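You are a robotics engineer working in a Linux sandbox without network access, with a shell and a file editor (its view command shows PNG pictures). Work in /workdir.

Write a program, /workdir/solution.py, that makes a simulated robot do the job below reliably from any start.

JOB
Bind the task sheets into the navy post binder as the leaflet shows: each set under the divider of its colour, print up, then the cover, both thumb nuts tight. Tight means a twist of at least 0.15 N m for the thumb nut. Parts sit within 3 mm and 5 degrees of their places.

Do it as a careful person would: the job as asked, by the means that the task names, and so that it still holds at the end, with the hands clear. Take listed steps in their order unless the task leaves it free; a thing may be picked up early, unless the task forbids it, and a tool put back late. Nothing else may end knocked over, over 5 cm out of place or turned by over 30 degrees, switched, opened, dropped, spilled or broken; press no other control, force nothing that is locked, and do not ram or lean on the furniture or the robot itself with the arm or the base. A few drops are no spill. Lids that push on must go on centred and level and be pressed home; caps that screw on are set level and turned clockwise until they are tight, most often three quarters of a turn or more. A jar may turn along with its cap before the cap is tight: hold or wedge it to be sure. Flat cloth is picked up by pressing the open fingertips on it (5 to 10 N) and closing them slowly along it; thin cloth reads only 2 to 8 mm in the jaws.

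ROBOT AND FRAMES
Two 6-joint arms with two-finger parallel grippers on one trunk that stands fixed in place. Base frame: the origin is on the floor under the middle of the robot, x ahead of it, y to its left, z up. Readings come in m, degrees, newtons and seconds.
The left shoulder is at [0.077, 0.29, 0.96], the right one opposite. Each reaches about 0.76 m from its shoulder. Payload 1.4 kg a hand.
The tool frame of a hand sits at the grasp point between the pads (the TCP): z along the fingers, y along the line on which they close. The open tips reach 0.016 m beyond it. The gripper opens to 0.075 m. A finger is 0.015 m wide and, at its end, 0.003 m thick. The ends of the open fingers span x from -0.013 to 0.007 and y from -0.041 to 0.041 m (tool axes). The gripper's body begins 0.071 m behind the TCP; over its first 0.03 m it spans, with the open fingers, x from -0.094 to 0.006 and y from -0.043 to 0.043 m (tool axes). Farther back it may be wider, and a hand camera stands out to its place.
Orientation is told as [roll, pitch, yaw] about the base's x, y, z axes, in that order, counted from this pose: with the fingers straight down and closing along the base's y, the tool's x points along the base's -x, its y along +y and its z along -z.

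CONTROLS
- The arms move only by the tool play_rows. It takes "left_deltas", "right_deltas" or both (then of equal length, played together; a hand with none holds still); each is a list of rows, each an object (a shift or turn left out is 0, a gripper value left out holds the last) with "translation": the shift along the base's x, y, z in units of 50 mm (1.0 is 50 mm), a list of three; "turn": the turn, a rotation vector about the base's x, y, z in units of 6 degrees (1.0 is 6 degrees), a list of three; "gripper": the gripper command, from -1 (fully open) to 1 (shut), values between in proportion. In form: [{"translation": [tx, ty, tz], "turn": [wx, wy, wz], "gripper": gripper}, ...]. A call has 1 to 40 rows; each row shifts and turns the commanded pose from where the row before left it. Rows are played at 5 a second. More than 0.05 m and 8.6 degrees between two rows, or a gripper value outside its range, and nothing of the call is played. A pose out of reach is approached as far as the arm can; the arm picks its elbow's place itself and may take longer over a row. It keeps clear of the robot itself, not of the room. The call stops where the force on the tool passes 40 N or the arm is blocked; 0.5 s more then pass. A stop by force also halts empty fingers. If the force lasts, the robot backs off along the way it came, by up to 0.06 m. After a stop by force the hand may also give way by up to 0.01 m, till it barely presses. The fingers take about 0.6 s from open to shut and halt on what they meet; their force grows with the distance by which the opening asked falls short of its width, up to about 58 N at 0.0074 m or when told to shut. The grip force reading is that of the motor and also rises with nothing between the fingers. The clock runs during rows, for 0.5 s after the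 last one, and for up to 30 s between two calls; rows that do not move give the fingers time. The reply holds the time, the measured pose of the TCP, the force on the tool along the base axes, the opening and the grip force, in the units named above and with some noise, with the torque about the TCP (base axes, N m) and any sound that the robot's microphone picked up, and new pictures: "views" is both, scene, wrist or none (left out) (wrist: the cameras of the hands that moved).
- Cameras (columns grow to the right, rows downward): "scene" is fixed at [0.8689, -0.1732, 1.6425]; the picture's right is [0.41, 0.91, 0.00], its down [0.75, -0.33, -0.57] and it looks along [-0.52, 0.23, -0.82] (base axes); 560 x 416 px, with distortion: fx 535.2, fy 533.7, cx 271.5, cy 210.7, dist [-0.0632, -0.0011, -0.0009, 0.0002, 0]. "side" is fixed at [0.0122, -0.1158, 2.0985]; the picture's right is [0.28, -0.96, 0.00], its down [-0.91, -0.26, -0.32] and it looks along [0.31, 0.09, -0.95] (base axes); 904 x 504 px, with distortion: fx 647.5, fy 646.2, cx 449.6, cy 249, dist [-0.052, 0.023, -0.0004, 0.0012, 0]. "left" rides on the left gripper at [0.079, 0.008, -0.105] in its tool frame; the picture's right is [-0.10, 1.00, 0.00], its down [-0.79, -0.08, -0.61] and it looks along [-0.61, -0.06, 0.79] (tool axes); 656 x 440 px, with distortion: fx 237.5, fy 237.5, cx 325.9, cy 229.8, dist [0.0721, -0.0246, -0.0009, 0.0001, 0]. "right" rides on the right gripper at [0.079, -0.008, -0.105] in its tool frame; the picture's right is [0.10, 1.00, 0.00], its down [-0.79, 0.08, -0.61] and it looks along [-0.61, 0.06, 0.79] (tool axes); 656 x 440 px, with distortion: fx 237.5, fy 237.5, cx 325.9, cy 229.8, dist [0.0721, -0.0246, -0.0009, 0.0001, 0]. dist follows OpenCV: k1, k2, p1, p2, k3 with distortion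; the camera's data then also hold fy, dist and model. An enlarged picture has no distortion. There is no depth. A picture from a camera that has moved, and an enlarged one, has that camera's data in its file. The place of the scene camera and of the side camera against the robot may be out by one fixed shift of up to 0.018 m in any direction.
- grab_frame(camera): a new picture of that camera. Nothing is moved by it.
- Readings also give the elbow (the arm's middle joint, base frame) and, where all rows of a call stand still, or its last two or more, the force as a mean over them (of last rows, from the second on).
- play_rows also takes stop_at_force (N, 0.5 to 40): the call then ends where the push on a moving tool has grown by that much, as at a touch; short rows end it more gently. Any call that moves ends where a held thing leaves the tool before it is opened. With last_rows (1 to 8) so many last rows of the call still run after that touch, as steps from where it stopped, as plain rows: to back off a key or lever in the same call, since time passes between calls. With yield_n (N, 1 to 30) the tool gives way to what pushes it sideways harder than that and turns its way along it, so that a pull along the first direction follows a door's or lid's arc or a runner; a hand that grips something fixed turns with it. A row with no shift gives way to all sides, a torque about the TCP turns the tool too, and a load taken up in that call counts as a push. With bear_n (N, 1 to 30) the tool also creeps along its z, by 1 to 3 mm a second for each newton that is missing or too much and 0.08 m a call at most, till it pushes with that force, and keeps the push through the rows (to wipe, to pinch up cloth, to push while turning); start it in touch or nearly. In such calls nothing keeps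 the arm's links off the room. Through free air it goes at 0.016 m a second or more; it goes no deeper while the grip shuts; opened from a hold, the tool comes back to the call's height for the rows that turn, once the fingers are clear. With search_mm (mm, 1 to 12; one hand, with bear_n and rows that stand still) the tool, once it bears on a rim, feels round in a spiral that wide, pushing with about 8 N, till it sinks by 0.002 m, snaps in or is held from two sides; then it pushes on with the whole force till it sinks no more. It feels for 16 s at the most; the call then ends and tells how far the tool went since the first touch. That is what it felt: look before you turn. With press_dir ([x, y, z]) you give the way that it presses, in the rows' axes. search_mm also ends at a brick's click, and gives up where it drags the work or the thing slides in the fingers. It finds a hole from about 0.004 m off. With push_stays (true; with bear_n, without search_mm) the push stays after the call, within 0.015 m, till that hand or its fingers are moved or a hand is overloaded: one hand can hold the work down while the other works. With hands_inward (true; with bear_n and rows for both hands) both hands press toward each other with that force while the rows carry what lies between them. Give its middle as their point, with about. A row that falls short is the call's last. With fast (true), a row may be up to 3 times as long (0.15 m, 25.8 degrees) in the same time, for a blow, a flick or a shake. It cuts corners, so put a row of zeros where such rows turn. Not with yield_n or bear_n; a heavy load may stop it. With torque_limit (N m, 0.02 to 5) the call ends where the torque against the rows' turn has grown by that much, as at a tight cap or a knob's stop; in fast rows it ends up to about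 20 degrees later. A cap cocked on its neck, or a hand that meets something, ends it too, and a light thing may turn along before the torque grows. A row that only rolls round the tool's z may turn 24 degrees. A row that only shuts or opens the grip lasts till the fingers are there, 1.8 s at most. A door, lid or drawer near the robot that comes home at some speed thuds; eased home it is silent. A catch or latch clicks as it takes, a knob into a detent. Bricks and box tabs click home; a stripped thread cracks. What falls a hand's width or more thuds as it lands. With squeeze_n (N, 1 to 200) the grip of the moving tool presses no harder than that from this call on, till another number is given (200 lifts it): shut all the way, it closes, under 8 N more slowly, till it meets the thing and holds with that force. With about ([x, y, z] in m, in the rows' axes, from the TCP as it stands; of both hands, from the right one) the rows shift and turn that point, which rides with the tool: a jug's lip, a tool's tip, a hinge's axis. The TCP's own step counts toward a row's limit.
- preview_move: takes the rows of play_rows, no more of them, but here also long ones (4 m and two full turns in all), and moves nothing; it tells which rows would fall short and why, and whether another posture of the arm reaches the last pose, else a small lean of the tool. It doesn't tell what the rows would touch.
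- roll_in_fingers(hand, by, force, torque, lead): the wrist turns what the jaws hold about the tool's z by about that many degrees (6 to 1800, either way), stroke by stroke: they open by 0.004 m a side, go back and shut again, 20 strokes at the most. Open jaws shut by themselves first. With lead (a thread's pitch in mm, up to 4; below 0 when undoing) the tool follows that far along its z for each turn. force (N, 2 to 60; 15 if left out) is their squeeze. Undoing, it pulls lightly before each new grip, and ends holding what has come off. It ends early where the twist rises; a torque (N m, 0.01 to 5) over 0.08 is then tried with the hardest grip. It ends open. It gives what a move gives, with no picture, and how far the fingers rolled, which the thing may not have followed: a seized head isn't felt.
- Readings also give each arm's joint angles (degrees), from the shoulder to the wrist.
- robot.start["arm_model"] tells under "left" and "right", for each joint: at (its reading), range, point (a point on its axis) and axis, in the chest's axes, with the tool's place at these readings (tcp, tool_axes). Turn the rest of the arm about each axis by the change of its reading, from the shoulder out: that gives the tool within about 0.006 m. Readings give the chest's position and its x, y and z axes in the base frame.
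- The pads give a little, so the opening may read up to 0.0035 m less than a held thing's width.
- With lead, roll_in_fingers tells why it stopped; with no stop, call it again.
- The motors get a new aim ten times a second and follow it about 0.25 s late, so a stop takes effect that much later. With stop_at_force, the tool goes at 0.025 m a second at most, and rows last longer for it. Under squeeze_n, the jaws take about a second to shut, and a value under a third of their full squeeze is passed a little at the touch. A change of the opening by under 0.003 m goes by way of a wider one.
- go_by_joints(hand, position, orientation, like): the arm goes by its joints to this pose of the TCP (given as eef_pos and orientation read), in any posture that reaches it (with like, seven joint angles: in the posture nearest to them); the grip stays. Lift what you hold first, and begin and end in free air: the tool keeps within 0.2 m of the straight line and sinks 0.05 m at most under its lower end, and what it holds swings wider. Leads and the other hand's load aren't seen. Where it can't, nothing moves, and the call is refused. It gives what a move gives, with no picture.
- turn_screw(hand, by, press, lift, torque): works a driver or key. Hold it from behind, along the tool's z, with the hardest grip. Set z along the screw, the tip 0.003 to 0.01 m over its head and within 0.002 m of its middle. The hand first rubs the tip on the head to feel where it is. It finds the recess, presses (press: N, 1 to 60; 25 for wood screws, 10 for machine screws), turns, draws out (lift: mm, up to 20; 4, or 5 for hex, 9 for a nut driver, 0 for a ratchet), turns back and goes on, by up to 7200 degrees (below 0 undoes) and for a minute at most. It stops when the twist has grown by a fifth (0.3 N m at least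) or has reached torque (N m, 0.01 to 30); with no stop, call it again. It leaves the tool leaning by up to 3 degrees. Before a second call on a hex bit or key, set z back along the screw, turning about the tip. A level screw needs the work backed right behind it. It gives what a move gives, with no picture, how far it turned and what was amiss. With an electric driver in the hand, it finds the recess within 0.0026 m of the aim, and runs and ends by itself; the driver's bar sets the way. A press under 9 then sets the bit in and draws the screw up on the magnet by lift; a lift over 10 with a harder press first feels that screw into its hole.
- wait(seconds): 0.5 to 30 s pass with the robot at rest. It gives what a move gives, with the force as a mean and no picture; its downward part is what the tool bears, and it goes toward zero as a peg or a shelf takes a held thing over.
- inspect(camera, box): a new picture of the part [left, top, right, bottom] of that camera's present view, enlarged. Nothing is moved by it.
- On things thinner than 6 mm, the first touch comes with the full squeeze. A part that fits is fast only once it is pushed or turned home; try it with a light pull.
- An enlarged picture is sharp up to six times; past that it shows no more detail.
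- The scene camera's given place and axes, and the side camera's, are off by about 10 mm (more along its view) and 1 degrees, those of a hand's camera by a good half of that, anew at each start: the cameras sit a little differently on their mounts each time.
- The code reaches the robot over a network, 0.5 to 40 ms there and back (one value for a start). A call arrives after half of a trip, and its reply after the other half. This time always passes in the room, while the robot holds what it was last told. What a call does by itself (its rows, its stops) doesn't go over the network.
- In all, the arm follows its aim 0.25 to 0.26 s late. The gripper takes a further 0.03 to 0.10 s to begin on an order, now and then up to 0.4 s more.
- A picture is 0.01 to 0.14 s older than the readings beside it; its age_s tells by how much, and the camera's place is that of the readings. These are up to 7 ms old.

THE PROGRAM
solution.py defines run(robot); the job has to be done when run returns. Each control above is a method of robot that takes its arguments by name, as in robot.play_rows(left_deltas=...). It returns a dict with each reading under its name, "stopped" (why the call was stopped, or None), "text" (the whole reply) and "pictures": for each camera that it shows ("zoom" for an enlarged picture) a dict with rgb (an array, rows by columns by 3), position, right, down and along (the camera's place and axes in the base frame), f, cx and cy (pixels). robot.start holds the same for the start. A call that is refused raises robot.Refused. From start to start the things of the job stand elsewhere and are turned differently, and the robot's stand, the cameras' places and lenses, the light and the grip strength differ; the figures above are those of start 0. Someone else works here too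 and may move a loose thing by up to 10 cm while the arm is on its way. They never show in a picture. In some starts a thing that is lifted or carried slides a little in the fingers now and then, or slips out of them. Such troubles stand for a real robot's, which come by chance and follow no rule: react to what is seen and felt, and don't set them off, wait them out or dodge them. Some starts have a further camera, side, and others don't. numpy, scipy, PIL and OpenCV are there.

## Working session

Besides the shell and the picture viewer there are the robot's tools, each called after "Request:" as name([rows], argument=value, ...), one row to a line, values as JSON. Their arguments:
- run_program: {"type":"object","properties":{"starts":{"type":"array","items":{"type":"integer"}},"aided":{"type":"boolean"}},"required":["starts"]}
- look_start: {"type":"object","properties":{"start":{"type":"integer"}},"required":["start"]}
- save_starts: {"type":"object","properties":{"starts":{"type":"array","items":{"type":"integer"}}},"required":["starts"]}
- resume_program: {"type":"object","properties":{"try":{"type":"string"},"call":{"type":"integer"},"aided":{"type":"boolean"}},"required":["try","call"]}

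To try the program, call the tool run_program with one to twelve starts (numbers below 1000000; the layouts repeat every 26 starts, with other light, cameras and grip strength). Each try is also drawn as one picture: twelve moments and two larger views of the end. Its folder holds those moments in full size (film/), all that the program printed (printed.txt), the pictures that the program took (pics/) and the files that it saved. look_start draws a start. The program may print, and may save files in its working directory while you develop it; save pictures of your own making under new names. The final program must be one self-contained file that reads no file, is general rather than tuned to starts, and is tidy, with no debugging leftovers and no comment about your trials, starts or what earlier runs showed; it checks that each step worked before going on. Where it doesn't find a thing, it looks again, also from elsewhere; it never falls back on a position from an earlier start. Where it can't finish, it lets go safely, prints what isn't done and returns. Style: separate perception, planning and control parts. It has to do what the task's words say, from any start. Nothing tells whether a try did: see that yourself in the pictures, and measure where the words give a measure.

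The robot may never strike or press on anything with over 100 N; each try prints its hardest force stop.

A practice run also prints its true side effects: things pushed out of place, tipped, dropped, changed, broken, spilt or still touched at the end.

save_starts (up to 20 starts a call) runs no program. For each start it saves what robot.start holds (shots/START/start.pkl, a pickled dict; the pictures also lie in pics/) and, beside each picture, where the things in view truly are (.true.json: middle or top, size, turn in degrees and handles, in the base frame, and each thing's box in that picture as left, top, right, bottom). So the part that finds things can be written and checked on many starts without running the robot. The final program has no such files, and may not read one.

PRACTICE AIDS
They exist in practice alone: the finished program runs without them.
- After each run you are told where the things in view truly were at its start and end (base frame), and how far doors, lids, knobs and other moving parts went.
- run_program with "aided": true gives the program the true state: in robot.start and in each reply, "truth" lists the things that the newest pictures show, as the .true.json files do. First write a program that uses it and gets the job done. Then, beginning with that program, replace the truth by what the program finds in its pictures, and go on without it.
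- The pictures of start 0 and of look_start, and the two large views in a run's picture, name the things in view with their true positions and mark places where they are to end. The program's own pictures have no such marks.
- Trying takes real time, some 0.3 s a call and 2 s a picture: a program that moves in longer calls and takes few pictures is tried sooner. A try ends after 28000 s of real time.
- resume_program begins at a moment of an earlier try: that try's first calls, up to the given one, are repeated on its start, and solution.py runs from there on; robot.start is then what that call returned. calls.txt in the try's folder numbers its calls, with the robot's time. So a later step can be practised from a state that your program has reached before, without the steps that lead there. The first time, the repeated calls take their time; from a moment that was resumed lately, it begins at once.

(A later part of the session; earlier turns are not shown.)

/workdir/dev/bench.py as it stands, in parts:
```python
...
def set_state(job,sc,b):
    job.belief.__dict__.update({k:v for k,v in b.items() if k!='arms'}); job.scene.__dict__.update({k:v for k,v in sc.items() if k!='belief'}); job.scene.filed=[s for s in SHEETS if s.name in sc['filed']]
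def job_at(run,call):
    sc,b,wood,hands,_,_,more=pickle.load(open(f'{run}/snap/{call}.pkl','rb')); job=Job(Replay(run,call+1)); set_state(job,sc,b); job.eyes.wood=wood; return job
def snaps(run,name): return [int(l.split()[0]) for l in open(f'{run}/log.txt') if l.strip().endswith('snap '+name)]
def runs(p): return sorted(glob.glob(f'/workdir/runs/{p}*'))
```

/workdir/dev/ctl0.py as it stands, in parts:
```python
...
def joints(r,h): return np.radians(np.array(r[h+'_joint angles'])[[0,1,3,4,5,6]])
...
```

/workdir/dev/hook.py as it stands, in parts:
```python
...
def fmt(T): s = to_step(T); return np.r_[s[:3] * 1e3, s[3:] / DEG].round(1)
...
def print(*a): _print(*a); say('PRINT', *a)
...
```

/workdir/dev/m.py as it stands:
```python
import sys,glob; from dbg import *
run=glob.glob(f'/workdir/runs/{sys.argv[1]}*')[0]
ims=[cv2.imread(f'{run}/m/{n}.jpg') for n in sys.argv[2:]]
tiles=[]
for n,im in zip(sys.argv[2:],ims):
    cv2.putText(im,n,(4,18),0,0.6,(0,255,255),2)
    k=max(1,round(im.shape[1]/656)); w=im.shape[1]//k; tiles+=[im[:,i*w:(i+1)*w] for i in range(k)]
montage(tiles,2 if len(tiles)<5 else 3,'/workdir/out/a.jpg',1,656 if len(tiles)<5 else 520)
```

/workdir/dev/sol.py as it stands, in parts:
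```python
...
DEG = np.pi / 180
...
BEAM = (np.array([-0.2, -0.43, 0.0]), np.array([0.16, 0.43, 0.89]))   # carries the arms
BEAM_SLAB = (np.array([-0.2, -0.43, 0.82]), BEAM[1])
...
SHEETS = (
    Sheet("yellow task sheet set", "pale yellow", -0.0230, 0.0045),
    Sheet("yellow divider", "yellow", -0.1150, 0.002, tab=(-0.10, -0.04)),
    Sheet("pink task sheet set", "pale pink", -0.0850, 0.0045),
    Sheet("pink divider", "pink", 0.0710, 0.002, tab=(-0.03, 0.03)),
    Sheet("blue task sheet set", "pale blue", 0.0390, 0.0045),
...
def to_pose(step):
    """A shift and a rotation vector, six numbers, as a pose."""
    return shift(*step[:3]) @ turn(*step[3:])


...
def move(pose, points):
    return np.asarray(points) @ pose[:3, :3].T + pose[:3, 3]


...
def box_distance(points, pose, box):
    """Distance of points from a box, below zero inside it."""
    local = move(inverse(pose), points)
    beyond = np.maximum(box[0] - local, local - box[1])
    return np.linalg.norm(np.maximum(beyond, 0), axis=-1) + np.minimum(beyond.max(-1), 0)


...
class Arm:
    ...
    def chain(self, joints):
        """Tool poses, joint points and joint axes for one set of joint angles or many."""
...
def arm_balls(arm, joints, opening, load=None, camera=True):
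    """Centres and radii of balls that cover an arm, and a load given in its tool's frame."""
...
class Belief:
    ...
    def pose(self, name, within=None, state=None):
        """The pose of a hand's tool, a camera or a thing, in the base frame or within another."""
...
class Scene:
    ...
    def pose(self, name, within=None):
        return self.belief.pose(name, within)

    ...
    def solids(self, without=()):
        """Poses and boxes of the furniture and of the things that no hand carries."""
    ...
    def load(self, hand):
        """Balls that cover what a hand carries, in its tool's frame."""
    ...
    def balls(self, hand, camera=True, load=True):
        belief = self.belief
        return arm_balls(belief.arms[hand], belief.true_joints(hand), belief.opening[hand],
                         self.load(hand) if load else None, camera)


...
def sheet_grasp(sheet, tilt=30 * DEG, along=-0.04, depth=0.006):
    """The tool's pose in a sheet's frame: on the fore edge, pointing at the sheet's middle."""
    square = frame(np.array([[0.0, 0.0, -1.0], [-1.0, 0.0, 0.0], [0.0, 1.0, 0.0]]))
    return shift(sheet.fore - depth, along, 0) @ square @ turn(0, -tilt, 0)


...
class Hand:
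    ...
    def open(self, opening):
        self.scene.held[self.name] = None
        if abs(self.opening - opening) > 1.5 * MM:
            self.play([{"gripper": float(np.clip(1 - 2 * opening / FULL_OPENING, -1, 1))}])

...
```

View /workdir/out/a.jpg

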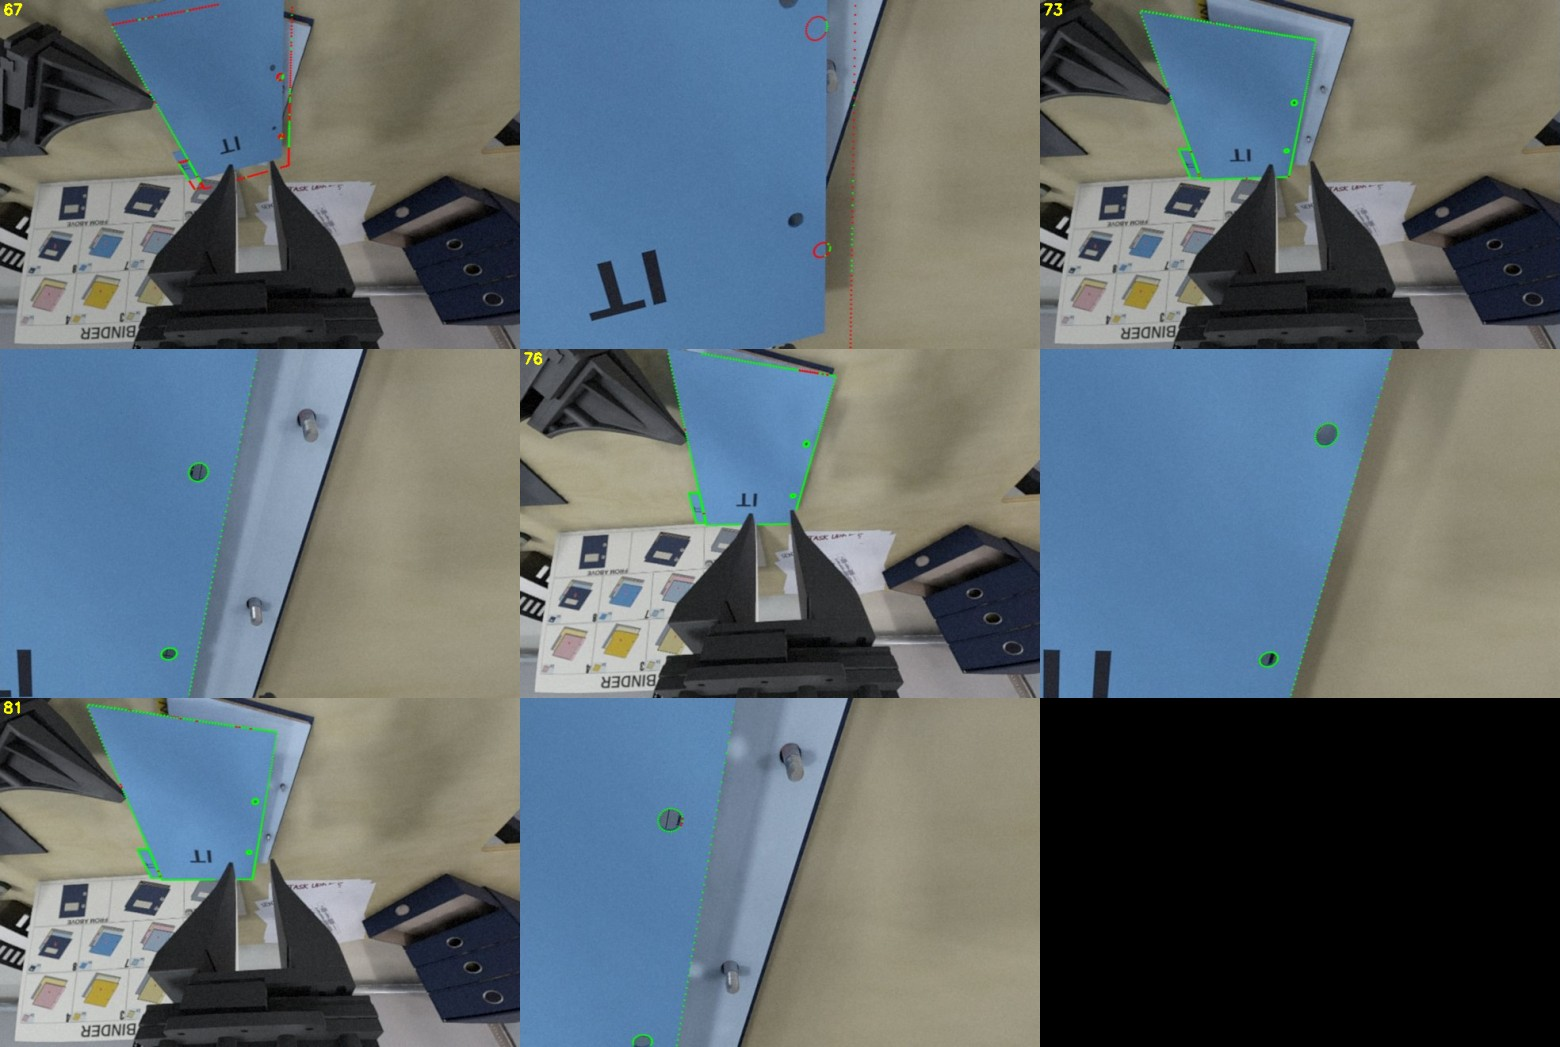

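```bash
cd /workdir; export OMP_NUM_THREADS=1 OPENBLAS_NUM_THREADS=1; sed -n '212,218p;235,240p' runs/020_start113/calls.txt | cut -c1-400; cat > dev/t.py <<'E'
from bench import *
run=runs('020_start113')[0]
for n in (67,72,78):
    d=pickle.load(open(f'{run}/m/{n}.pkl','rb')); job=job_at(run,208); set_state(job,*pickle.loads(d['state'])); B=job.belief
    print(n,B.joints['right']/DEG, fmt(job.scene.pose('right','blue divider')), fmt(job.scene.pose('binder')))
print(B.arms['right'].limits.T/DEG, fmt(sheet_grasp(SHEETS[5])))
E
python3 dev/t.py; for s in 114 117 119; do echo == $s; grep -v " holes " runs/020_start$s/log.txt | grep -n -E "PRINT|STOP|False" | cut -c1-150 | head -30; done
```

```text
212 286.5 s play_rows
213 288.2 s play_rows
214 289.2 s play_rows
215 294.6 s play_rows
216 301.6 s play_rows
217 301.6 s grab_frame
218 301.6 s inspect
235 322.1 s play_rows
236 322.2 s grab_frame
237 322.2 s inspect
238 323.3 s play_rows
239 324.0 s play_rows
240 324.8 s play_rows
67 [ 63.13  67.86  82.55 -54.85 107.94  87.4 ] [128.75 -39.52  -0.47  52.41 -90.81 -90.72] [ 458.44  444.89  750.05   -0.05    0.01 -105.66]
72 [ 63.73  68.07  83.38 -56.92 108.22  88.01] [ 149.09  -34.85  -13.84   33.32 -100.35 -100.93] [ 458.47  444.71  750.05   -0.04    0.01 -105.71]
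78 [ 70.86  80.84  66.31 -59.39 134.9   91.02] [ 149.31  -52.36  -12.47   30.13 -101.91 -104.63] [ 458.56  445.02  750.06   -0.05    0.   -105.71]
[[-148.  -88.    2.  -88.    2. -118.]
 [ 173.  118.  175.   88.  178.  118.]] [130.   -40.     0.    52.38 -90.73 -90.73]
== 114
25:  16   14.7   m10 left sorter: False 0.64 0.62 69 d [-1.5 -1.2  1.3 -0.2  0.1 -0.2]
116: 156  196.1    m47 left binder: False 1.00 0.98 33 d [ 0.3 -0.  -0.   0.  -0.  -0. ]
119: 156  196.1  PRINT Trying again: the pink divider does not go onto the posts.
304: 376  555.8     STOP play_rows stopped in row 6 (left hand): the torque grew by the amount asked; the commanded pose is now the measured one
317: 381  562.7     m112 left sorter: False 0.00 0.00 0 d [0. 0. 0. 0. 0. 0.]
320: 383  564.9     m113 left sorter: False 1.00 1.00 88 d [-0.7 -1.   0.8 -0.  -0.  -0.2]
420: 488  773.1     STOP play_rows stopped in row 10 (left hand): the torque grew by the amount asked; the commanded pose is now the measured one
428: 494  779.5     STOP play_rows stopped in row 3 (left hand): the torque grew by the amount asked; the commanded pose is now the measured one
445: 505  790.2     STOP play_rows stopped in row 3 (left hand): the torque grew by the amount asked; the commanded pose is now the measured one
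452: 511  802.8  PRINT The binder is complete.
== 117
24:  16   15.8   m10 left sorter: False 1.00 0.81 57 d [ 0.5  0.3 -0.3  0.  -0.   0. ]
162: 242  317.2    m66 left binder: False 1.00 1.00 25 d [ 0.3 -0.2 -0.   0.  -0.   0.1]
165: 242  317.2  PRINT Trying again: the blue divider does not go onto the posts.
177: 281  347.3    m72 left binder: False 1.00 1.00 27 d [ 0.4 -0.1 -0.   0.   0.   0. ]
180: 281  347.3  PRINT Trying again: the blue divider does not go onto the posts.
195: 322  397.1  PRINT Trying again: a pose is out of the right arm's reach.
203: 323  399.7  PRINT Trying again: the right arm did not get through: it fell short.
211: 323  399.7  PRINT Trying again: no free way for the arm.
219: 323  399.7  PRINT Stopped: no free way for the arm.
222: 325  410.1  PRINT Not done: the blue divider is not bound; the navy binder cover is not bound; the nut of post 1 is not tight; the nut of post 2 
== 119
12:   8    0.0     = False 
31:  20   16.4   m12 left sorter: False 0.34 0.29 101 d [-1.1  0.7 -1.7  0.2  0.1  0. ]
63:  56   74.5    m23 left yellow task sheet set: False 0.54 0.52 504 d [-18.    6.5  -4.1   1.2  -0.3  11.5]
64:  56   74.5    m24 left yellow task sheet set: False 0.49 0.47 504 d [-14.2   1.3   6.3  -5.5   3.7  12.9]
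65:  56   74.5    m25 left yellow task sheet set: False 0.51 0.49 498 d [-14.6   6.3   8.9   0.3   7.8  11.6]
68:  56   74.5  PRINT Trying again: the yellow task sheet set is not seen in the hand.
74:  59   77.9    m26 left yellow task sheet set: False 0.46 0.45 504 d [-14.3   0.2   5.5  -7.6   4.   13.1]
75:  59   77.9    m27 left yellow task sheet set: False 0.46 0.45 504 d [-14.4   0.4   5.2  -7.4   4.1  13.1]
76:  59   77.9    m28 left yellow task sheet set: False 0.42 0.42 500 d [-13.7   1.7   9.6  -7.2   7.   12.8]
79:  59   77.9  PRINT Trying again: the yellow task sheet set is not seen in the hand.
85:  62   81.2    m29 left yellow task sheet set: False 0.53 0.52 471 d [-14.    5.5  13.    0.2   9.3  11.6]
86:  62   81.2    m30 left yellow task sheet set: False 0.53 0.52 470 d [-14.2   6.   12.7   0.2   9.2  11.6]
87:  62   81.2    m31 left yellow task sheet set: False 0.45 0.45 502 d [-14.3  -0.1   6.7  -7.7   4.4  13.1]
90:  62   81.2  PRINT Trying again: the yellow task sheet set is not seen in the hand.
96:  65   84.8    m32 left yellow task sheet set: False 0.46 0.45 502 d [-14.5   0.    3.9  -8.2   4.1  13.3]
97:  65   84.8    m33 left yellow task sheet set: False 0.44 0.44 500 d [-14.4   0.7   5.2  -7.8   5.4  13.1]
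98:  65   84.8    m34 left yellow task sheet set: False 0.42 0.41 500 d [-13.3  -0.1   8.8  -8.2   6.4  13.1]
101:  65   84.8  PRINT Trying again: the yellow task sheet set is not seen in the hand.
107:  68   88.7    m35 left yellow task sheet set: False 0.42 0.42 502 d [-14.2   0.1   7.3  -7.    6.   12.9]
108:  68   88.7    m36 left yellow task sheet set: False 0.46 0.45 502 d [-14.6  -0.9   4.7  -7.4   4.   13.1]
109:  68   88.7    m37 left yellow task sheet set: False 0.46 0.46 502 d [-14.9  -0.5   3.7  -7.1   3.9  13.1]
112:  68   88.7  PRINT Trying again: the yellow task sheet set is not seen in the hand.
118:  71   92.5    m38 left yellow task sheet set: False 0.45 0.44 504 d [-14.   -0.7   6.3  -7.8   4.   13.2]
119:  71   92.5    m39 left yellow task sheet set: False 0.52 0.50 460 d [-15.9  14.6  11.8  -1.8   8.8  11.9]
120:  71   92.5    m40 left yellow task sheet set: False 0.53 0.52 468 d [-13.8   5.3  12.5   0.2   9.5  11.6]
123:  71   92.5  PRINT Stopped: the yellow task sheet set is not seen in the hand.
126:  75  108.6  PRINT Not done: the yellow task sheet set is not bound; the yellow divider is not bound; the pink task sheet set is not bound; the pi
```

```bash
cd /workdir; export OMP_NUM_THREADS=1 OPENBLAS_NUM_THREADS=1; sed -n '48,66p' runs/020_start119/log.txt | cut -c1-150; echo; sed -n '140,200p' runs/020_start117/log.txt | cut -c1-150 | head -5;  grep -n "" runs/020_start117/log.txt | awk '$2>=205 && $2<=243' | cut -c1-150; python3 dev/m.py 020_start119 23 38
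```

```text
  37   39.4     > shut 0.002 0.007
  38   40.4      = True left 4.6
  41   47.0     > look_at left [0.46, 0.378, 0.75]
  42   51.3      = True 
  43   51.3     m19 left binder: True 0.99 0.98 305 d [11.6  6.3 -1.3 -0.4  0.4 -2. ]
  43   51.3    > look_at left [0.485, 0.408, 0.78]
  44   53.1     = True 
  46   53.1    m20 left binder: True 0.98 0.97 476 d [-3.2 -2.3  2.  -0.1  0.7  0.1]
  46   53.1   > take_sheet yellow task sheet set
  49   57.1    m21 right sorter: True 0.69 0.64 1365 d [-1.   0.8 -0.2  0.7  0.1 -0.3]
  49   57.1    m22 right yellow task sheet set: True 0.96 0.95 166 d [ 0.3  0.  -0.2  0.1  0.2  0. ]
  51   60.7    > shut 0.003 0.006
  52   61.6     = True right 3.8
  53   67.0   > watch_posts
  53   67.0   > present_sheet yellow task sheet set
  56   74.5    m23 left yellow task sheet set: False 0.54 0.52 504 d [-18.    6.5  -4.1   1.2  -0.3  11.5]
  56   74.5    m24 left yellow task sheet set: False 0.49 0.47 504 d [-14.2   1.3   6.3  -5.5   3.7  12.9]
  56   74.5    m25 left yellow task sheet set: False 0.51 0.49 498 d [-14.6   6.3   8.9   0.3   7.8  11.6]
  56   74.5    ! the yellow task sheet set is not seen in the hand

 135  188.8   > flatten pink task sheet set
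 135  188.8    > watch_posts
 137  188.8    m41 left pink task sheet set: True 1.00 1.00 325 d [ 0.8 -1.3  1.5 -0.5  0.5  0.2]
 137  188.8    m42 left binder: True 0.90 0.85 408 d [-0.7  1.  -0.3 -0.   0.1  0. ]
 137  188.8  snap bind_sheet
216: 207  292.3    m61 left blue divider: True 0.98 0.96 568 d [-20.4 -15.3  -1.4   0.2   0.    8.8]
217: 207  292.3    m62 left binder: True 0.81 0.81 231 d [ 0.2 -0.2  0.1 -0.   0.   0. ]
218: 207  292.3   > thread blue divider
219: 210  295.4    m63 left blue divider: True 0.97 0.94 541 d [-2.5 -2.1  0.2  0.1 -0.   0.3]
220: 210  295.4    holes [[-1.7, -1.6, 12.8], [-2.5, -1.6, 12.5]] F [-1.2, -9.1, 4.1]
221: 211  296.6    holes [[-1.7, -1.6, 12.8], [-2.5, -1.6, 12.5]] F [-1.5, -7.8, 3.6]
222: 212  297.4    holes [[-1.7, -1.6, 12.8], [-2.5, -1.6, 12.5]] F [-2.6, -7.3, 3.5]
223: 213  298.1    holes [[-1.7, -1.6, 12.8], [-2.5, -1.6, 12.5]] F [-1.5, -6.9, 3.5]
224: 214  298.9    holes [[-1.7, -1.6, 12.8], [-2.5, -1.6, 12.5]] F [-0.7, -5.4, 3.3]
225: 215  299.6    holes [[-1.7, -1.6, 12.8], [-2.5, -1.6, 12.5]] F [-1.6, -6.8, 3.2]
226: 216  300.4    holes [[-1.7, -1.6, 12.8], [-2.5, -1.6, 12.5]] F [-2.3, -6.2, 2.3]
227: 217  301.1    holes [[-1.9, -1.7, 12.8], [-2.6, -1.7, 12.5]] F [-1.7, -5.8, 2.0]
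228: 218  301.9    holes [[-1.9, -1.7, 12.8], [-2.6, -1.7, 12.5]] F [-1.6, -6.1, 1.4]
229: 219  302.6    holes [[-1.9, -1.7, 12.8], [-2.6, -1.7, 12.5]] F [-2.1, -5.6, 2.8]
230: 220  303.3    holes [[-1.9, -1.7, 12.8], [-2.6, -1.7, 12.5]] F [-1.3, -5.4, 2.3]
231: 221  304.1    holes [[-1.9, -1.7, 12.8], [-2.6, -1.7, 12.5]] F [-0.4, -5.4, 1.6]
232: 222  304.8    holes [[-1.9, -1.7, 12.8], [-2.6, -1.7, 12.5]] F [-1.5, -4.2, 2.7]
233: 223  305.6    holes [[-1.9, -1.7, 12.8], [-2.6, -1.7, 12.5]] F [-1.5, -4.4, 1.1]
234: 224  306.3    holes [[-1.9, -1.7, 12.8], [-2.6, -1.7, 12.5]] F [-0.9, -4.2, 2.7]
235: 225  307.1    holes [[-1.9, -1.7, 12.8], [-2.6, -1.7, 12.5]] F [-1.0, -4.1, 2.7]
236: 226  307.8    holes [[-1.9, -1.7, 12.8], [-2.6, -1.7, 12.5]] F [-1.3, -2.8, 1.6]
237: 227  308.6    holes [[-1.9, -1.7, 12.8], [-2.6, -1.7, 12.5]] F [-0.8, -3.3, 1.2]
238: 228  309.3    holes [[-1.9, -1.7, 12.8], [-2.6, -1.7, 12.5]] F [-2.2, -2.8, 1.8]
239: 229  310.1    holes [[-1.9, -1.7, 12.8], [-2.6, -1.7, 12.5]] F [-0.3, -4.3, 2.3]
240: 230  310.8    holes [[-1.9, -1.7, 12.8], [-2.6, -1.7, 12.5]] F [-0.7, -3.2, 1.3]
241: 231  311.6    holes [[-1.9, -1.7, 12.8], [-2.6, -1.7, 12.5]] F [-0.9, -3.6, 1.1]
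242: 232  312.3    holes [[-1.9, -1.7, 12.5], [-2.7, -1.7, 12.2]] F [-0.3, -3.0, 1.6]
243: 233  313.0    holes [[-1.9, -1.7, 12.5], [-2.7, -1.7, 12.2]] F [-0.6, -2.6, 1.9]
244: 234  313.8    holes [[-1.9, -1.7, 12.5], [-2.7, -1.7, 12.2]] F [-1.1, -2.1, 1.6]
245: 235  314.5    holes [[-1.9, -1.7, 12.5], [-2.7, -1.7, 12.2]] F [-0.5, -2.9, 2.3]
246: 238  315.3    m64 left blue divider: True 0.99 0.96 537 d [-0.2 -0.7 -0.6 -0.1 -0.1  0.1]
247: 238  315.3    holes [[-2.0, -2.4, 11.9], [-2.9, -2.4, 11.5]] F [-0.8, -2.1, 1.0]
248: 242  317.2    m65 left blue divider: True 1.00 0.96 541 d [ 0.2  0.3 -0.8 -0.  -0.   0. ]
249: 242  317.2    m66 left binder: False 1.00 1.00 25 d [ 0.3 -0.2 -0.   0.  -0.   0.1]
250: 242  317.2    ! the blue divider does not go onto the posts
251: 242  317.2   ! the blue divider does not go onto the posts
252: 242  317.2  PRINT Trying again: the blue divider does not go onto the posts.
253: 242  317.2  > back_off
254: 243  319.0  snap bind_sheet
255: 243  319.0  > bind_sheet blue divider
256: 243  319.0   > watch_posts
257: 243  319.0   > present_sheet blue divider
```

View /workdir/out/a.jpg

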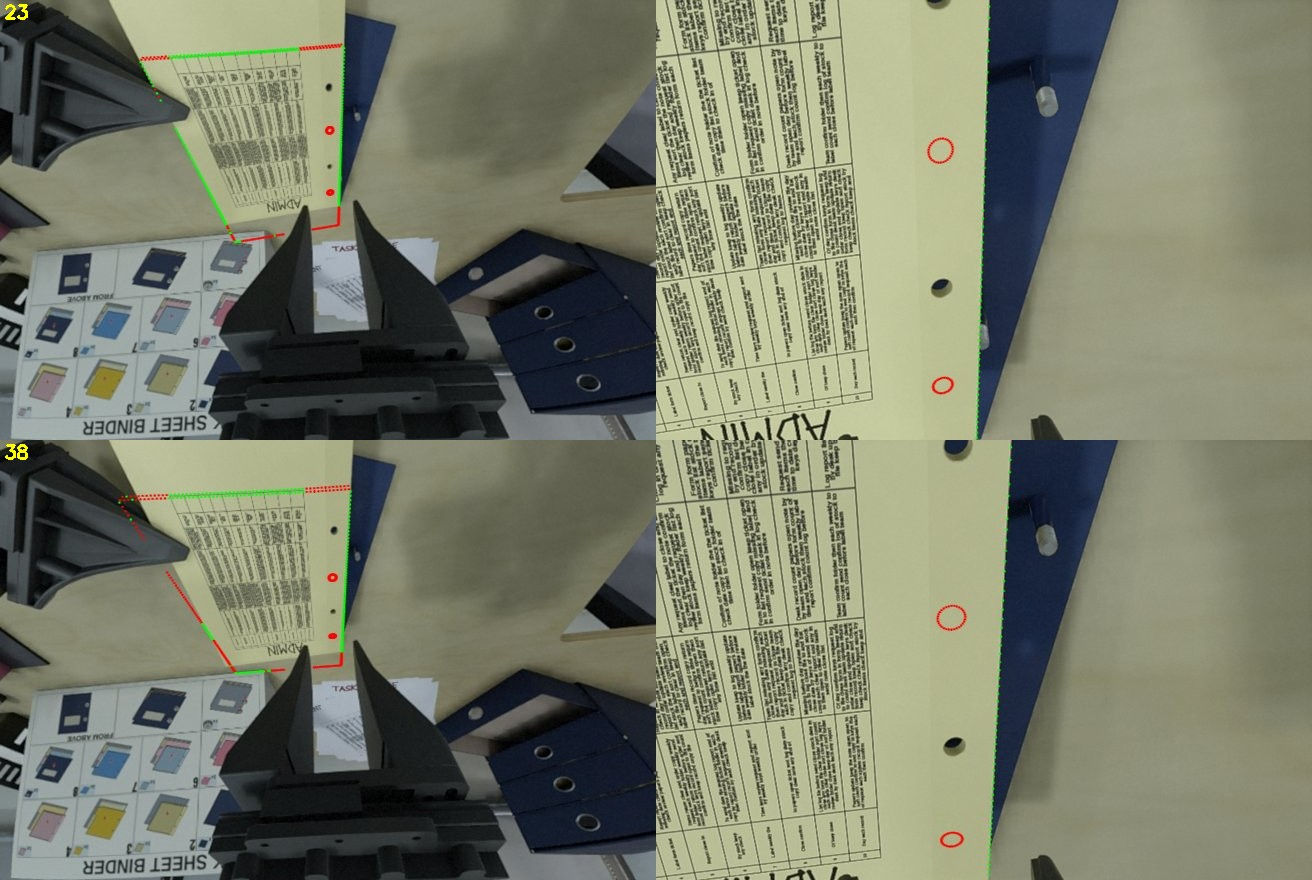

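```bash
cd /workdir; export OMP_NUM_THREADS=1 OPENBLAS_NUM_THREADS=1; cat > dev/t.py <<'E'
from bench import *
for r,ns,snap in (('020_start113',(72,78),208),('020_start117',(66,72),243),('020_start114',(47,),None)):
    run=runs(r)[0]
    for n in ns:
        d=pickle.load(open(f'{run}/m/{n}.pkl','rb')); job=job_at(run,snaps(run,'bind_sheet')[0]); set_state(job,*pickle.loads(d['state'])); B=job.belief; sc=job.scene
        arm=B.arms['right']; q=B.joints['right']; tool,pts,ax=arm.chain(q)
        c,rad=arm_balls(arm,q,0.002)
        g=box_distance(c,np.eye(4),BEAM)-rad; g2=box_distance(c,np.eye(4),BEAM_SLAB)-rad
        oc,orad=sc.balls('left'); dd=np.linalg.norm(c[:,None]-oc[None],axis=2)-rad[:,None]-orad[None]
        print(r,n,'q',q/DEG,'binder',fmt(sc.pose('binder'))[[0,1,5]],'\n  pts',(pts[2:]*1e3).round().tolist(),'beam',g.min().round(3),g.argmin(),g2.min().round(3),'other',dd.min().round(3),np.unravel_index(dd.argmin(),dd.shape),'low',(c[:,2]-rad).min().round(4),(c[:,2]-rad).argmin())
        for p,b in sc.solids(): 
            gg=box_distance(c,p,b)-rad
            if gg.min()<0.03: print('    ',gg.min().round(3),gg.argmin(),b[0],b[1])
# in-hand turn
rows=[]
for run in runs('019')+runs('020'):
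    L=open(run+'/log.txt').read().splitlines()
    for i,l in enumerate(L):
        if '= True right' in l and 'present_sheet' in ''.join(L[i:i+4]):
            t=float(L[i+1].split()[1])-float(l.split()[1]); m=next(x for x in L[i:] if re.search(r' m\d+ left',x))
            d=np.array(m.split('[')[1].strip(']').split(),float); rows.append((run[-3:],re.search('left (.*):',m)[1],t,d))
import collections
by=collections.defaultdict(list)
for r,n,t,d in rows: by[r].append(f'{t:.1f}:{d[5]:+.1f}')
for r in by: print(r,' '.join(by[r]))
E
python3 dev/t.py
```

```text
020_start113 72 q [ 63.73  68.07  83.38 -56.92 108.22  88.01] binder [ 458.47  444.71 -105.71] 
  pts [[177.0, -63.0, 1059.0], [252.0, 90.0, 872.0], [286.0, 159.0, 906.0], [310.0, 181.0, 864.0]] beam 0.047 72 0.047 other 0.118 (np.int64(51), np.int64(30)) low 0.8123 27
020_start113 78 q [ 70.86  80.84  66.31 -59.39 134.9   91.02] binder [ 458.56  445.02 -105.71] 
  pts [[152.0, -35.0, 1002.0], [212.0, 138.0, 829.0], [236.0, 207.0, 871.0], [268.0, 223.0, 833.0]] beam 0.004 11 0.004 other 0.119 (np.int64(51), np.int64(30)) low 0.7863 18
     0.004 11 [-0.2  -0.43  0.  ] [0.16 0.43 0.89]
020_start117 66 q [ 71.52  79.32  62.28 -46.69 123.31  89.98] binder [ 437.14  475.68 -105.79] 
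  pts [[148.0, -35.0, 1009.0], [212.0, 154.0, 854.0], [236.0, 227.0, 887.0], [263.0, 246.0, 845.0]] beam 0.009 12 0.009 other 0.122 (np.int64(51), np.int64(30)) low 0.7944 27
     0.009 12 [-0.2  -0.43  0.  ] [0.16 0.43 0.89]
020_start117 72 q [ 71.59  77.24  64.17 -46.24 123.82  89.57] binder [ 437.04  475.83 -105.73] 
  pts [[148.0, -37.0, 1018.0], [211.0, 153.0, 864.0], [235.0, 226.0, 897.0], [262.0, 244.0, 855.0]] beam 0.009 6 0.009 other 0.116 (np.int64(51), np.int64(30)) low 0.8035 27
     0.009 6 [-0.2  -0.43  0.  ] [0.16 0.43 0.89]
020_start114 47 q [ 62.02  72.25  78.43 -51.09 113.34  91.7 ] binder [ 500.1   399.19 -112.08] 
  pts [[187.0, -60.0, 1040.0], [268.0, 92.0, 856.0], [305.0, 162.0, 883.0], [330.0, 178.0, 838.0]] beam 0.05 0 0.05 other 0.118 (np.int64(60), np.int64(30)) low 0.7847 27Traceback (most recent call last):
  File "/workdir/dev/t.py", line 20, in <module>
    t=float(L[i+1].split()[1])-float(l.split()[1]); m=next(x for x in L[i:] if re.search(r' m\d+ left',x))
                                                      ~~~~^^^^^^^^^^^^^^^^^^^^^^^^^^^^^^^^^^^^^^^^^^^^^^^^
StopIteration
```

```bash
cd /workdir; export OMP_NUM_THREADS=1 OPENBLAS_NUM_THREADS=1; cat > dev/t.py <<'E'
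from bench import *
import collections
by=collections.defaultdict(list)
for run in runs('019')+runs('020'):
    L=open(run+'/log.txt').read().splitlines()
    for i,l in enumerate(L):
        if '= True right' in l and 'take_sheet' in ''.join(L[i-5:i]):
            if 'present_sheet' not in ''.join(L[i:i+4]): by[run[-3:]].append('SLIP(%s)'%L[i+1][:60]); continue
            t=float(L[i+1].split()[1])-float(l.split()[1]); m=next((x for x in L[i:] if re.search(r' m\d+ left|STOP',x)),None)
            if 'STOP' in m: by[run[-3:]].append(f'{t:.1f}:SLIP '+m[:60]); continue
            d=np.array(m.split('[')[1].strip(']').split(),float)
            # shift at the pad, in the sheet's axes
            pad=np.array([0.138,-0.036,0]); s=(move(to_pose(np.r_[d[:3]*1e-3,d[3:]*DEG]),pad)-pad)*1e3
            by[run[-3:]].append(f'{t:.1f}:{d[5]:+.0f}({s[0]:+.0f},{s[1]:+.0f})')
for r in by: print(r,' '.join(by[r]))
E
python3 dev/t.py
```

```text
100 5.4:-0(+1,-1) 5.2:-0(-0,-0) 5.4:SLIP  108  156.9    STOP play_rows stopped in row 21 (right hand)
101 5.5:+1(+1,-5) 5.3:+0(-1,-3) 5.4:+1(-1,-3) 2.1:+0(-1,-1)
102 5.7:+0(-0,+2) 5.4:+0(-1,+3) 5.5:+0(-1,+3) 2.2:+1(+1,+3) 2.1:+1(+1,+4) 5.5:+1(-0,-0) 2.3:+1(+1,+4)
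103 5.7:+1(-1,-3) 5.5:+0(-1,-3) 5.5:+0(-0,-3) 2.2:+1(-1,-2) 2.1:+1(-1,-2) 5.4:+1(-1,-3)
104 5.5:+0(+0,+0) 5.2:+0(-2,-1) 5.1:+0(-1,-0) 2.1:+0(-0,-0) 2.1:+0(-1,-0)
105 4.3:+4(+2,-3) 5.6:+2(-0,-2) 5.8:+4(-1,-4) 2.6:+7(-10,-4) 2.3:+3(+1,-2) 4.1:+0(+3,-2) 2.4:+4(+1,-2)
106 5.5:+0(-0,+2) 5.4:-0(-0,+5) 5.4:-0(+0,+5) 2.1:+0(-0,+4) 2.2:+0(-1,+2) 5.4:+0(+1,+3) 2.3:+0(-0,+3)
107 5.5:+0(-1,-2) 5.2:+0(-1,+1) 5.4:+0(-1,-2) 2.2:+0(+0,-1) 2.1:+1(+1,-2) 5.4:+0(+1,+3) 2.3:+0(+1,+3)
108 5.4:+0(+4,+2) 5.5:-0(+2,+2) 5.4:-0(+2,-1) 2.1:-0(+4,+3) 2.1:+0(+3,+4) 5.4:+0(+3,+3) 2.3:+0(+2,+1)
110 5.4:+0(+5,-6) 5.4:+0(+3,-6) 5.5:+0(+3,-4) 2.1:+0(+5,-3) 2.1:+0(+4,-1) 5.4:+0(+4,-1) 2.4:+0(+3,-3)
111 5.4:+0(-17,-11) 5.5:-2(+6,-1) 5.3:+4(-0,-2) 2.1:-0(+5,-2) 2.4:+0(+4,-1) 5.4:+0(+4,+0) 2.3:+0(+4,-1)
112 5.4:+2(-2,+10) 5.4:+1(-3,+9) 5.4:-1(-3,+8) 2.1:-1(-0,+7) 2.2:-0(-0,+7) 5.4:+10(-6,+9) 2.3:-0(-0,+6)
113 5.4:+0(-18,-2) 5.2:+4(-1,+3) 5.2:+0(+2,+2) 2.2:+0(+3,+4) 2.2:+1(+1,+3) 5.4:+18(-28,+10)
114 5.0:+0(-2,+2) 6.0:-0(-3,+3) 4.3:-0(-2,+4) 2.7:+0(-2,-1) 2.6:-0(-2,+2) 4.6:-0(-0,+4) 2.5:-0(-0,+0)
115 5.4:-0(-4,-4) 5.5:-0(-5,-4) 5.2:-0(-4,-3) 2.1:-0(-3,-1) 2.4:+2(-5,+1) 5.4:-0(-1,+0) 2.3:-0(-1,+1)
116 4.2:-0(+1,+1) 5.4:+4(-1,+1) 5.6:+4(-1,+2) 2.5:+1(+2,-0) 2.4:-0(+3,+2) 4.1:+7(-12,+1) 2.3:+5(+0,+2)
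117 4.7:+0(-3,+3) 5.8:+3(-5,+7) 5.9:-0(-4,+5) 3.0:-0(-4,+5) 2.3:+0(-3,+3) 4.3:+9(-17,+6)
118 5.5:-0(+3,+7) 5.4:-0(+1,+5) 5.3:-0(+0,+5) 2.3:-0(-2,+7) 2.3:-0(-1,+6) 5.2:-0(+1,+6) 2.4:-0(-1,+7)
119 5.4:+12(-14,+35)
120 5.4:+1(+8,+1) 5.4:+0(+6,+1) 5.4:-0(+5,+3) 2.1:+0(+7,+2) 2.1:+1(+6,+1) 5.5:+1(+7,+2) 2.3:+1(+5,+0)
121 4.3:+1(+4,-3) 5.7:+0(+0,-5) 5.6:+0(+1,-1) 2.4:+0(+2,-3) 2.2:+1(+2,-1) 6.1:+1(+1,-3) 2.4:+1(+1,-3)
122 5.5:+3(+3,+2) 5.4:+3(+3,+4) 5.5:+5(+3,+6) 2.2:+4(+3,+7) 2.1:-0(+5,+6) 5.4:+0(+1,+5) SLIP( 279  386.0    STOP play_rows stopped in row 9 (right hand):) 2.4:-4(-2,-8)
123 5.4:-0(+3,+0) 5.5:-0(+2,-0) 5.4:+0(+2,+2) 2.2:SLIP  147  203.9    STOP play_rows stopped in row 11 (right hand)
```

```bash
cd /workdir; for s in 115 116 120 122; do echo "== $s"; n=$(grep -n "PRINT Trying again.*\(nut\|left arm\)" runs/020_start$s/log.txt | head -1 | cut -d: -f1); sed -n "$((n-24)),$((n+8))p" runs/020_start$s/log.txt | cut -c1-140; done; echo == 114;  awk '$1>=128 && $1<=157' runs/020_start114/log.txt | cut -c1-130
```

```text
== 115
 272  362.4   snap seat_nut
 272  362.4   > seat_nut thumb nut 1 1
 276  369.5    m79 left thumb nut 1: True 0.98 0.96 128 d [ 0.   0.  -0.1 -0.1  0.1  0. ]
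 276  369.5    m80 left navy binder cover: True 0.93 0.93 225 d [-4.3 -2.8 -0.2  0.   0.7  0.1]
 276  369.5    m81 left binder: True 0.97 0.97 84 d [-0.8  0.6 -0.5  0.1  0.1 -0. ]
 277  371.1    nut [-0.5  0.9  9.2] F [-5.1, -0.7, 2.0] T [-0.05, 0.04, -0.04]
 278  371.8    nut [ 0.3 -0.5  3.9] F [6.9, 2.2, -2.3] T [-0.05, 0.04, -0.08]
 279  372.5    nut [-0.2 -1.   2.8] F [-0.8, 0.7, -2.0] T [-0.06, 0.01, 0.02]
 280  373.2    nut [-0.4  0.5  3.6] F [-4.7, -1.9, -0.4] T [-0.05, -0.01, 0.0]
 281  373.9    nut [-0.8  0.4  2. ] F [3.9, 0.5, -0.2] T [-0.02, 0.02, 0.02]
 282  374.6    nut [-0.8 -0.1  1.6] F [1.0, 0.8, 1.6] T [0.02, 0.03, 0.0]
 283  375.4    nut [-0.4 -0.3  1.4] F [0.3, -0.1, -0.8] T [-0.01, -0.02, 0.08]
 284  376.1    nut [-0.4  0.6  0. ] F [-6.1, -1.7, 0.1] T [0.04, 0.02, -0.01]
 285  376.8    nut [ 0.1  0.3 -1.1] F [4.0, 1.6, -0.1] T [-0.05, 0.06, -0.04]
 286  377.5    nut [ 0.7 -0.  -3.1] F [-5.0, -0.9, 0.6] T [-0.01, -0.02, 0.0]
 288  377.5    m82 left thumb nut 1: True 0.96 0.95 130 d [-0.4  0.   0.2  0.   0.2  0. ]
 288  377.5    m83 left navy binder cover: True 0.98 0.98 162 d [ 0.9  0.6 -0.5 -0.4  0.3 -0.1]
 288  377.5    nut [ 0.1 -0.8 -2.1] F [-5.0, -0.9, 0.6] T [-0.01, -0.02, 0.0]
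 288  377.5    > stroke 1 . [0.504, 0.443, 0.789]
 288  377.5     nut [ 0.1 -0.8 -2.1] F [-5.0, -0.9, 0.6] T [-0.01, -0.02, 0.0]
 290  384.5   snap tighten
 290  384.5   > tighten 1
 290  384.5    ! the left hand has no room to turn the thumb nut
 290  384.5   ! the left hand has no room to turn the thumb nut
 290  384.5  PRINT Trying again: the left hand has no room to turn the thumb nut.
 290  384.5  > back_off
 292  386.8  snap fasten
 292  386.8  > fasten 1
 292  386.8   snap tighten
 292  386.8   > tighten 1
 293  387.7    ! the left hand has no room to turn the thumb nut
 293  387.7   ! the left hand has no room to turn the thumb nut
 293  387.7  PRINT Trying again: the left hand has no room to turn the thumb nut.
== 116
 391  590.4     m115 left sorter: False 0.90 0.90 30 d [ 0.7 -0.4  0.9 -0.1 -0.2 -0.1]
 392  590.4     found thumb nut 2 [586.8  81.9 756.5] tilt 42
 392  590.4     > look_at left [0.631, 0.062, 0.759]
 393  596.6      = True 
 394  596.6     m116 left sorter: False 0.92 0.92 53 d [-0.2 -3.5  1.6 -0.5 -0.1 -0.3]
 394  596.6     > look_at left [0.478, 0.119, 0.75]
 395  600.0      = True 
 396  600.0     m117 left sorter: True 1.00 1.00 216 d [ 2.2 -1.9  0.7 -0.4 -0.2  0.1]
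 398  605.3     > look_at right [0.478, -0.251, 0.75]
 399  608.3      = True 
 400  608.3     m118 right sorter: True 1.00 1.00 228 d [-0.5  1.6 -1.2  0.1  0.   0.2]
 401  611.8     > look_at left [0.478, 0.299, 0.75]
 402  614.8      = True 
 403  614.8     m119 left sorter: True 1.00 1.00 167 d [ 3.3 -4.5 -2.7  0.1 -0.3 -0.1]
 404  614.8     found thumb nut 3 [669.7 411.1 765.6] tilt 60
 404  614.8     > look_at left [0.478, -0.051, 0.75]
 405  618.8      = True 
 406  618.8     m120 left sorter: True 0.97 0.97 176 d [ 1.4 -2.5  1.9 -1.   0.4 -0. ]
 406  618.8     > look_at left [0.478, 0.549, 0.75]
 407  623.5      = True 
 408  623.5     m121 left sorter: False 0.00 0.00 0 d [0. 0. 0. 0. 0. 0.]
 408  623.5     ! no loose thumb nut is to be found within reach
 408  623.5    ! no loose thumb nut is to be found within reach
 408  623.5   ! no loose thumb nut is to be found within reach
 408  623.5  PRINT Trying again: no loose thumb nut is to be found within reach.
 408  623.5  > back_off
 408  623.5  snap fasten
 408  623.5  > fasten 0
 408  623.5   > fetch_nut
 408  623.5    > find_nut
 408  623.5     > nut_places
 408  623.5      = <generator object Job.nut_places at 0x7f6b84daddf0> 
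 408  623.5     > look_at left [0.67, 0.41, 0.766]
== 120
 370  582.9    > stroke 1 . [0.545, 0.433, 0.787]
 370  582.9     nut [-0.  -0.  -8.5] F [8.4, 2.4, 2.1] T [0.03, 0.07, -0.07]
 371  586.4     STOP play_rows stopped in row 7 (left hand): the torque grew by the amount asked; the commanded pose is now the measured one
 372  587.8     = 0.71 
 374  589.7    m106 left navy binder cover: True 1.00 1.00 129 d [-0.1  1.3 -0.5 -0.1 -0.1 -0.2]
 374  589.7    m107 left thumb nut 1: True 0.98 0.98 97 d [ 0.  -0.4  0.  -0.   0.3  0. ]
 376  591.4    > shut 0.019 0.026
 377  592.3     = True left 23.2
 377  592.3    > stroke 1 . [0.545, 0.433, 0.787]
 377  592.3     nut [ 0.  -0.1 -8.4] F [5.0, 1.4, 2.9] T [-0.05, 0.06, 0.04]
 378  593.4     STOP play_rows stopped in row 3 (left hand): the torque grew by the amount asked; the commanded pose is now the measured one
 379  594.8     = 0.14 
 380  594.8    m108 left navy binder cover: True 0.96 0.96 151 d [0.4 0.  1.2 0.1 0.1 1.9]
 380  594.8    m109 left thumb nut 1: True 0.95 0.95 97 d [-0.6  0.3 -0.5 -0.3  0.3  0.1]
 380  594.8    nut [-0.1  0.1 -8.6] F [0.1, 0.5, 0.3] T [0.01, 0.03, -0.02]
 381  596.8  snap fasten
 381  596.8  > fasten 0
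 381  596.8   > fetch_nut
 381  596.8    > find_nut
 381  596.8     > nut_places
 381  596.8      = <generator object Job.nut_places at 0x7fccc75addf0> 
 381  596.8     ! a pose is out of the left arm's reach
 381  596.8    ! a pose is out of the left arm's reach
 381  596.8   ! a pose is out of the left arm's reach
 381  596.8  PRINT Trying again: a pose is out of the left arm's reach.
 381  596.8  > back_off
 382  597.7  snap fasten
 382  597.7  > fasten 0
 382  597.7   > fetch_nut
 382  597.7    > find_nut
 382  597.7     > nut_places
 382  597.7      = <generator object Job.nut_places at 0x7fccc75adb90> 
 382  597.7     ! a pose is out of the left arm's reach
== 122
 320  431.8    > watch_posts
 322  431.8    m88 left navy binder cover: True 0.90 0.90 408 d [-0.2  4.3 -3.3 -1.5 -1.5 -0.7]
 322  431.8    m89 left binder: True 0.93 0.92 136 d [ 0.  -1.9 -1.  -0.2 -0.1  0.3]
 323  438.9  snap fasten
 323  438.9  > fasten 1
 323  438.9   > fetch_nut
 323  438.9    > find_nut
 323  438.9     > nut_places
 323  438.9      = <generator object Job.nut_places at 0x7f0f9b9b1df0> 
 323  438.9     > look_at left [0.56, -0.016, 0.758]
 324  442.1      = True 
 325  442.1     m90 left sorter: False 0.89 0.88 81 d [-0.7  1.5 -1.5  0.1  0.3  0.2]
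 326  442.1     found thumb nut 1 [558.2 -14.2 758.3] tilt 29
 326  442.1     = ('thumb nut 1', 'right', '.') 
 327  448.7    > pick_nut right thumb nut 1 .
 331  453.4     m91 right thumb nut 1: True 0.89 0.78 196 d [ 1.9  0.  -1.8 -0.  -0.1  0.1]
 334  455.0     m92 right thumb nut 1: True 0.81 0.68 196 d [ 0.9  0.8  0.5 -0.1 -0.1  0.1]
 336  457.5     > shut 0.019 0.026
 337  458.4      = True right 22.9
 340  460.0     m93 right thumb nut 1: False 0.49 0.43 228 d [-4.4  5.6  1.4  8.9 10.5 -0.1]
 340  460.0     m94 right thumb nut 1: False 0.54 0.47 216 d [-2.7  4.1  0.9  8.5 10.7 -0. ]
 340  460.0     ! the thumb nut is not seen in the hand
 340  460.0    ! the thumb nut is not seen in the hand
 340  460.0   ! the thumb nut is not seen in the hand
 340  460.0  PRINT Trying again: the thumb nut is not seen in the hand.
 340  460.0  > back_off
 340  460.0  snap fasten
 340  460.0  > fasten 1
 340  460.0   > fetch_nut
 340  460.0    > set_down_nut right
 342  466.9     m95 right thumb nut 1: False 0.61 0.53 83 d [  7.5 -10.5   4.3  12.9  21.8  -0.1]
 342  466.9     m96 right thumb nut 1: False 0.58 0.51 83 d [ 13.4 -13.3   3.3  13.   22.7  -0.3]
 342  466.9     ! the thumb nut is not seen in the hand
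== 114
 128  167.9     = True right 1.3
 129  170.6   > watch_posts
 129  170.6   > present_sheet pink divider
 132  177.4    m42 left pink divider: True 0.93 0.90 493 d [-2.3 -0.6  0.5  0.1 -0.1  0. ]
 132  177.4    m43 left binder: True 0.88 0.80 342 d [-0.2  0.4 -0.3  0.   0.  -0. ]
 132  177.4   > thread pink divider
 135  180.9    m44 left pink divider: True 0.95 0.93 517 d [-0.2  0.3  1.2  0.1  0.4  0.1]
 135  180.9    holes [[0.5, -0.4, 13.8], [0.0, -0.4, 13.7]] F [-3.2, -6.6, 3.3]
 136  182.1    holes [[0.3, -0.3, 12.6], [0.4, -0.3, 12.6]] F [-3.3, -6.1, 3.8]
 137  182.9    holes [[0.6, 0.7, 7.1], [0.6, 0.7, 6.9]] F [-3.0, -4.9, 1.2]
 138  183.6    holes [[0.7, 0.2, 4.2], [0.8, 0.2, 4.0]] F [-2.9, -5.5, 2.3]
 139  184.5    holes [[-0.3, -0.0, 1.1], [-0.2, -0.0, 0.9]] F [-0.7, -1.6, 0.9]
 140  185.2    holes [[0.3, 0.1, 0.5], [0.4, 0.1, 0.6]] F [-3.6, -7.7, 4.2]
 141  186.0    holes [[-0.2, -0.2, 0.6], [-0.2, -0.2, 0.5]] F [-1.8, -3.1, 1.8]
 142  186.7    holes [[-0.6, 0.8, -0.0], [-0.5, 0.8, -0.1]] F [-2.7, -4.9, 3.2]
 143  187.5    holes [[-0.2, 0.0, 0.1], [-0.2, 0.0, 0.1]] F [2.7, 5.3, -3.5]
 144  188.2    holes [[-0.3, 0.1, -0.2], [-0.3, 0.1, -0.5]] F [0.1, -0.4, -2.0]
 145  188.9    holes [[0.0, -0.1, -0.8], [0.1, -0.1, -1.0]] F [0.7, 2.5, 0.1]
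 146  189.7    holes [[-0.1, 0.4, -1.2], [-0.0, 0.4, -1.1]] F [0.8, 1.8, -0.9]
 147  190.4    holes [[-0.1, 0.4, -1.2], [-0.0, 0.4, -1.1]] F [0.2, -0.1, 0.1]
 148  191.2    holes [[-1.0, -0.7, -2.3], [-1.0, -0.7, -2.3]] F [-3.0, -7.4, 4.9]
 149  191.9    holes [[-0.7, 0.0, -2.5], [-0.7, 0.0, -2.5]] F [-1.4, -3.3, 4.5]
 150  192.7    holes [[-0.5, 1.1, -2.5], [-0.6, 1.1, -2.4]] F [1.5, 2.7, -1.0]
 152  192.7    m45 left pink divider: True 0.94 0.93 524 d [-0.4  0.9  3.3 -0.   0.8 -0. ]
 152  192.7    holes [[-1.4, 2.0, 0.8], [-1.4, 2.0, 0.8]] F [1.5, 2.7, -1.0]
 156  196.1    m46 left pink divider: True 0.98 0.95 519 d [ 0.5  2.4 -1.1 -0.1 -0.4 -0.1]
 156  196.1    m47 left binder: False 1.00 0.98 33 d [ 0.3 -0.  -0.   0.  -0.  -0. ]
 156  196.1    ! the pink divider does not go onto the posts
 156  196.1   ! the pink divider does not go onto the posts
 156  196.1  PRINT Trying again: the pink divider does not go onto the posts.
 156  196.1  > back_off
 157  198.0  snap bind_sheet
 157  198.0  > bind_sheet pink divider
 157  198.0   > watch_posts
 157  198.0   > present_sheet pink divider
```

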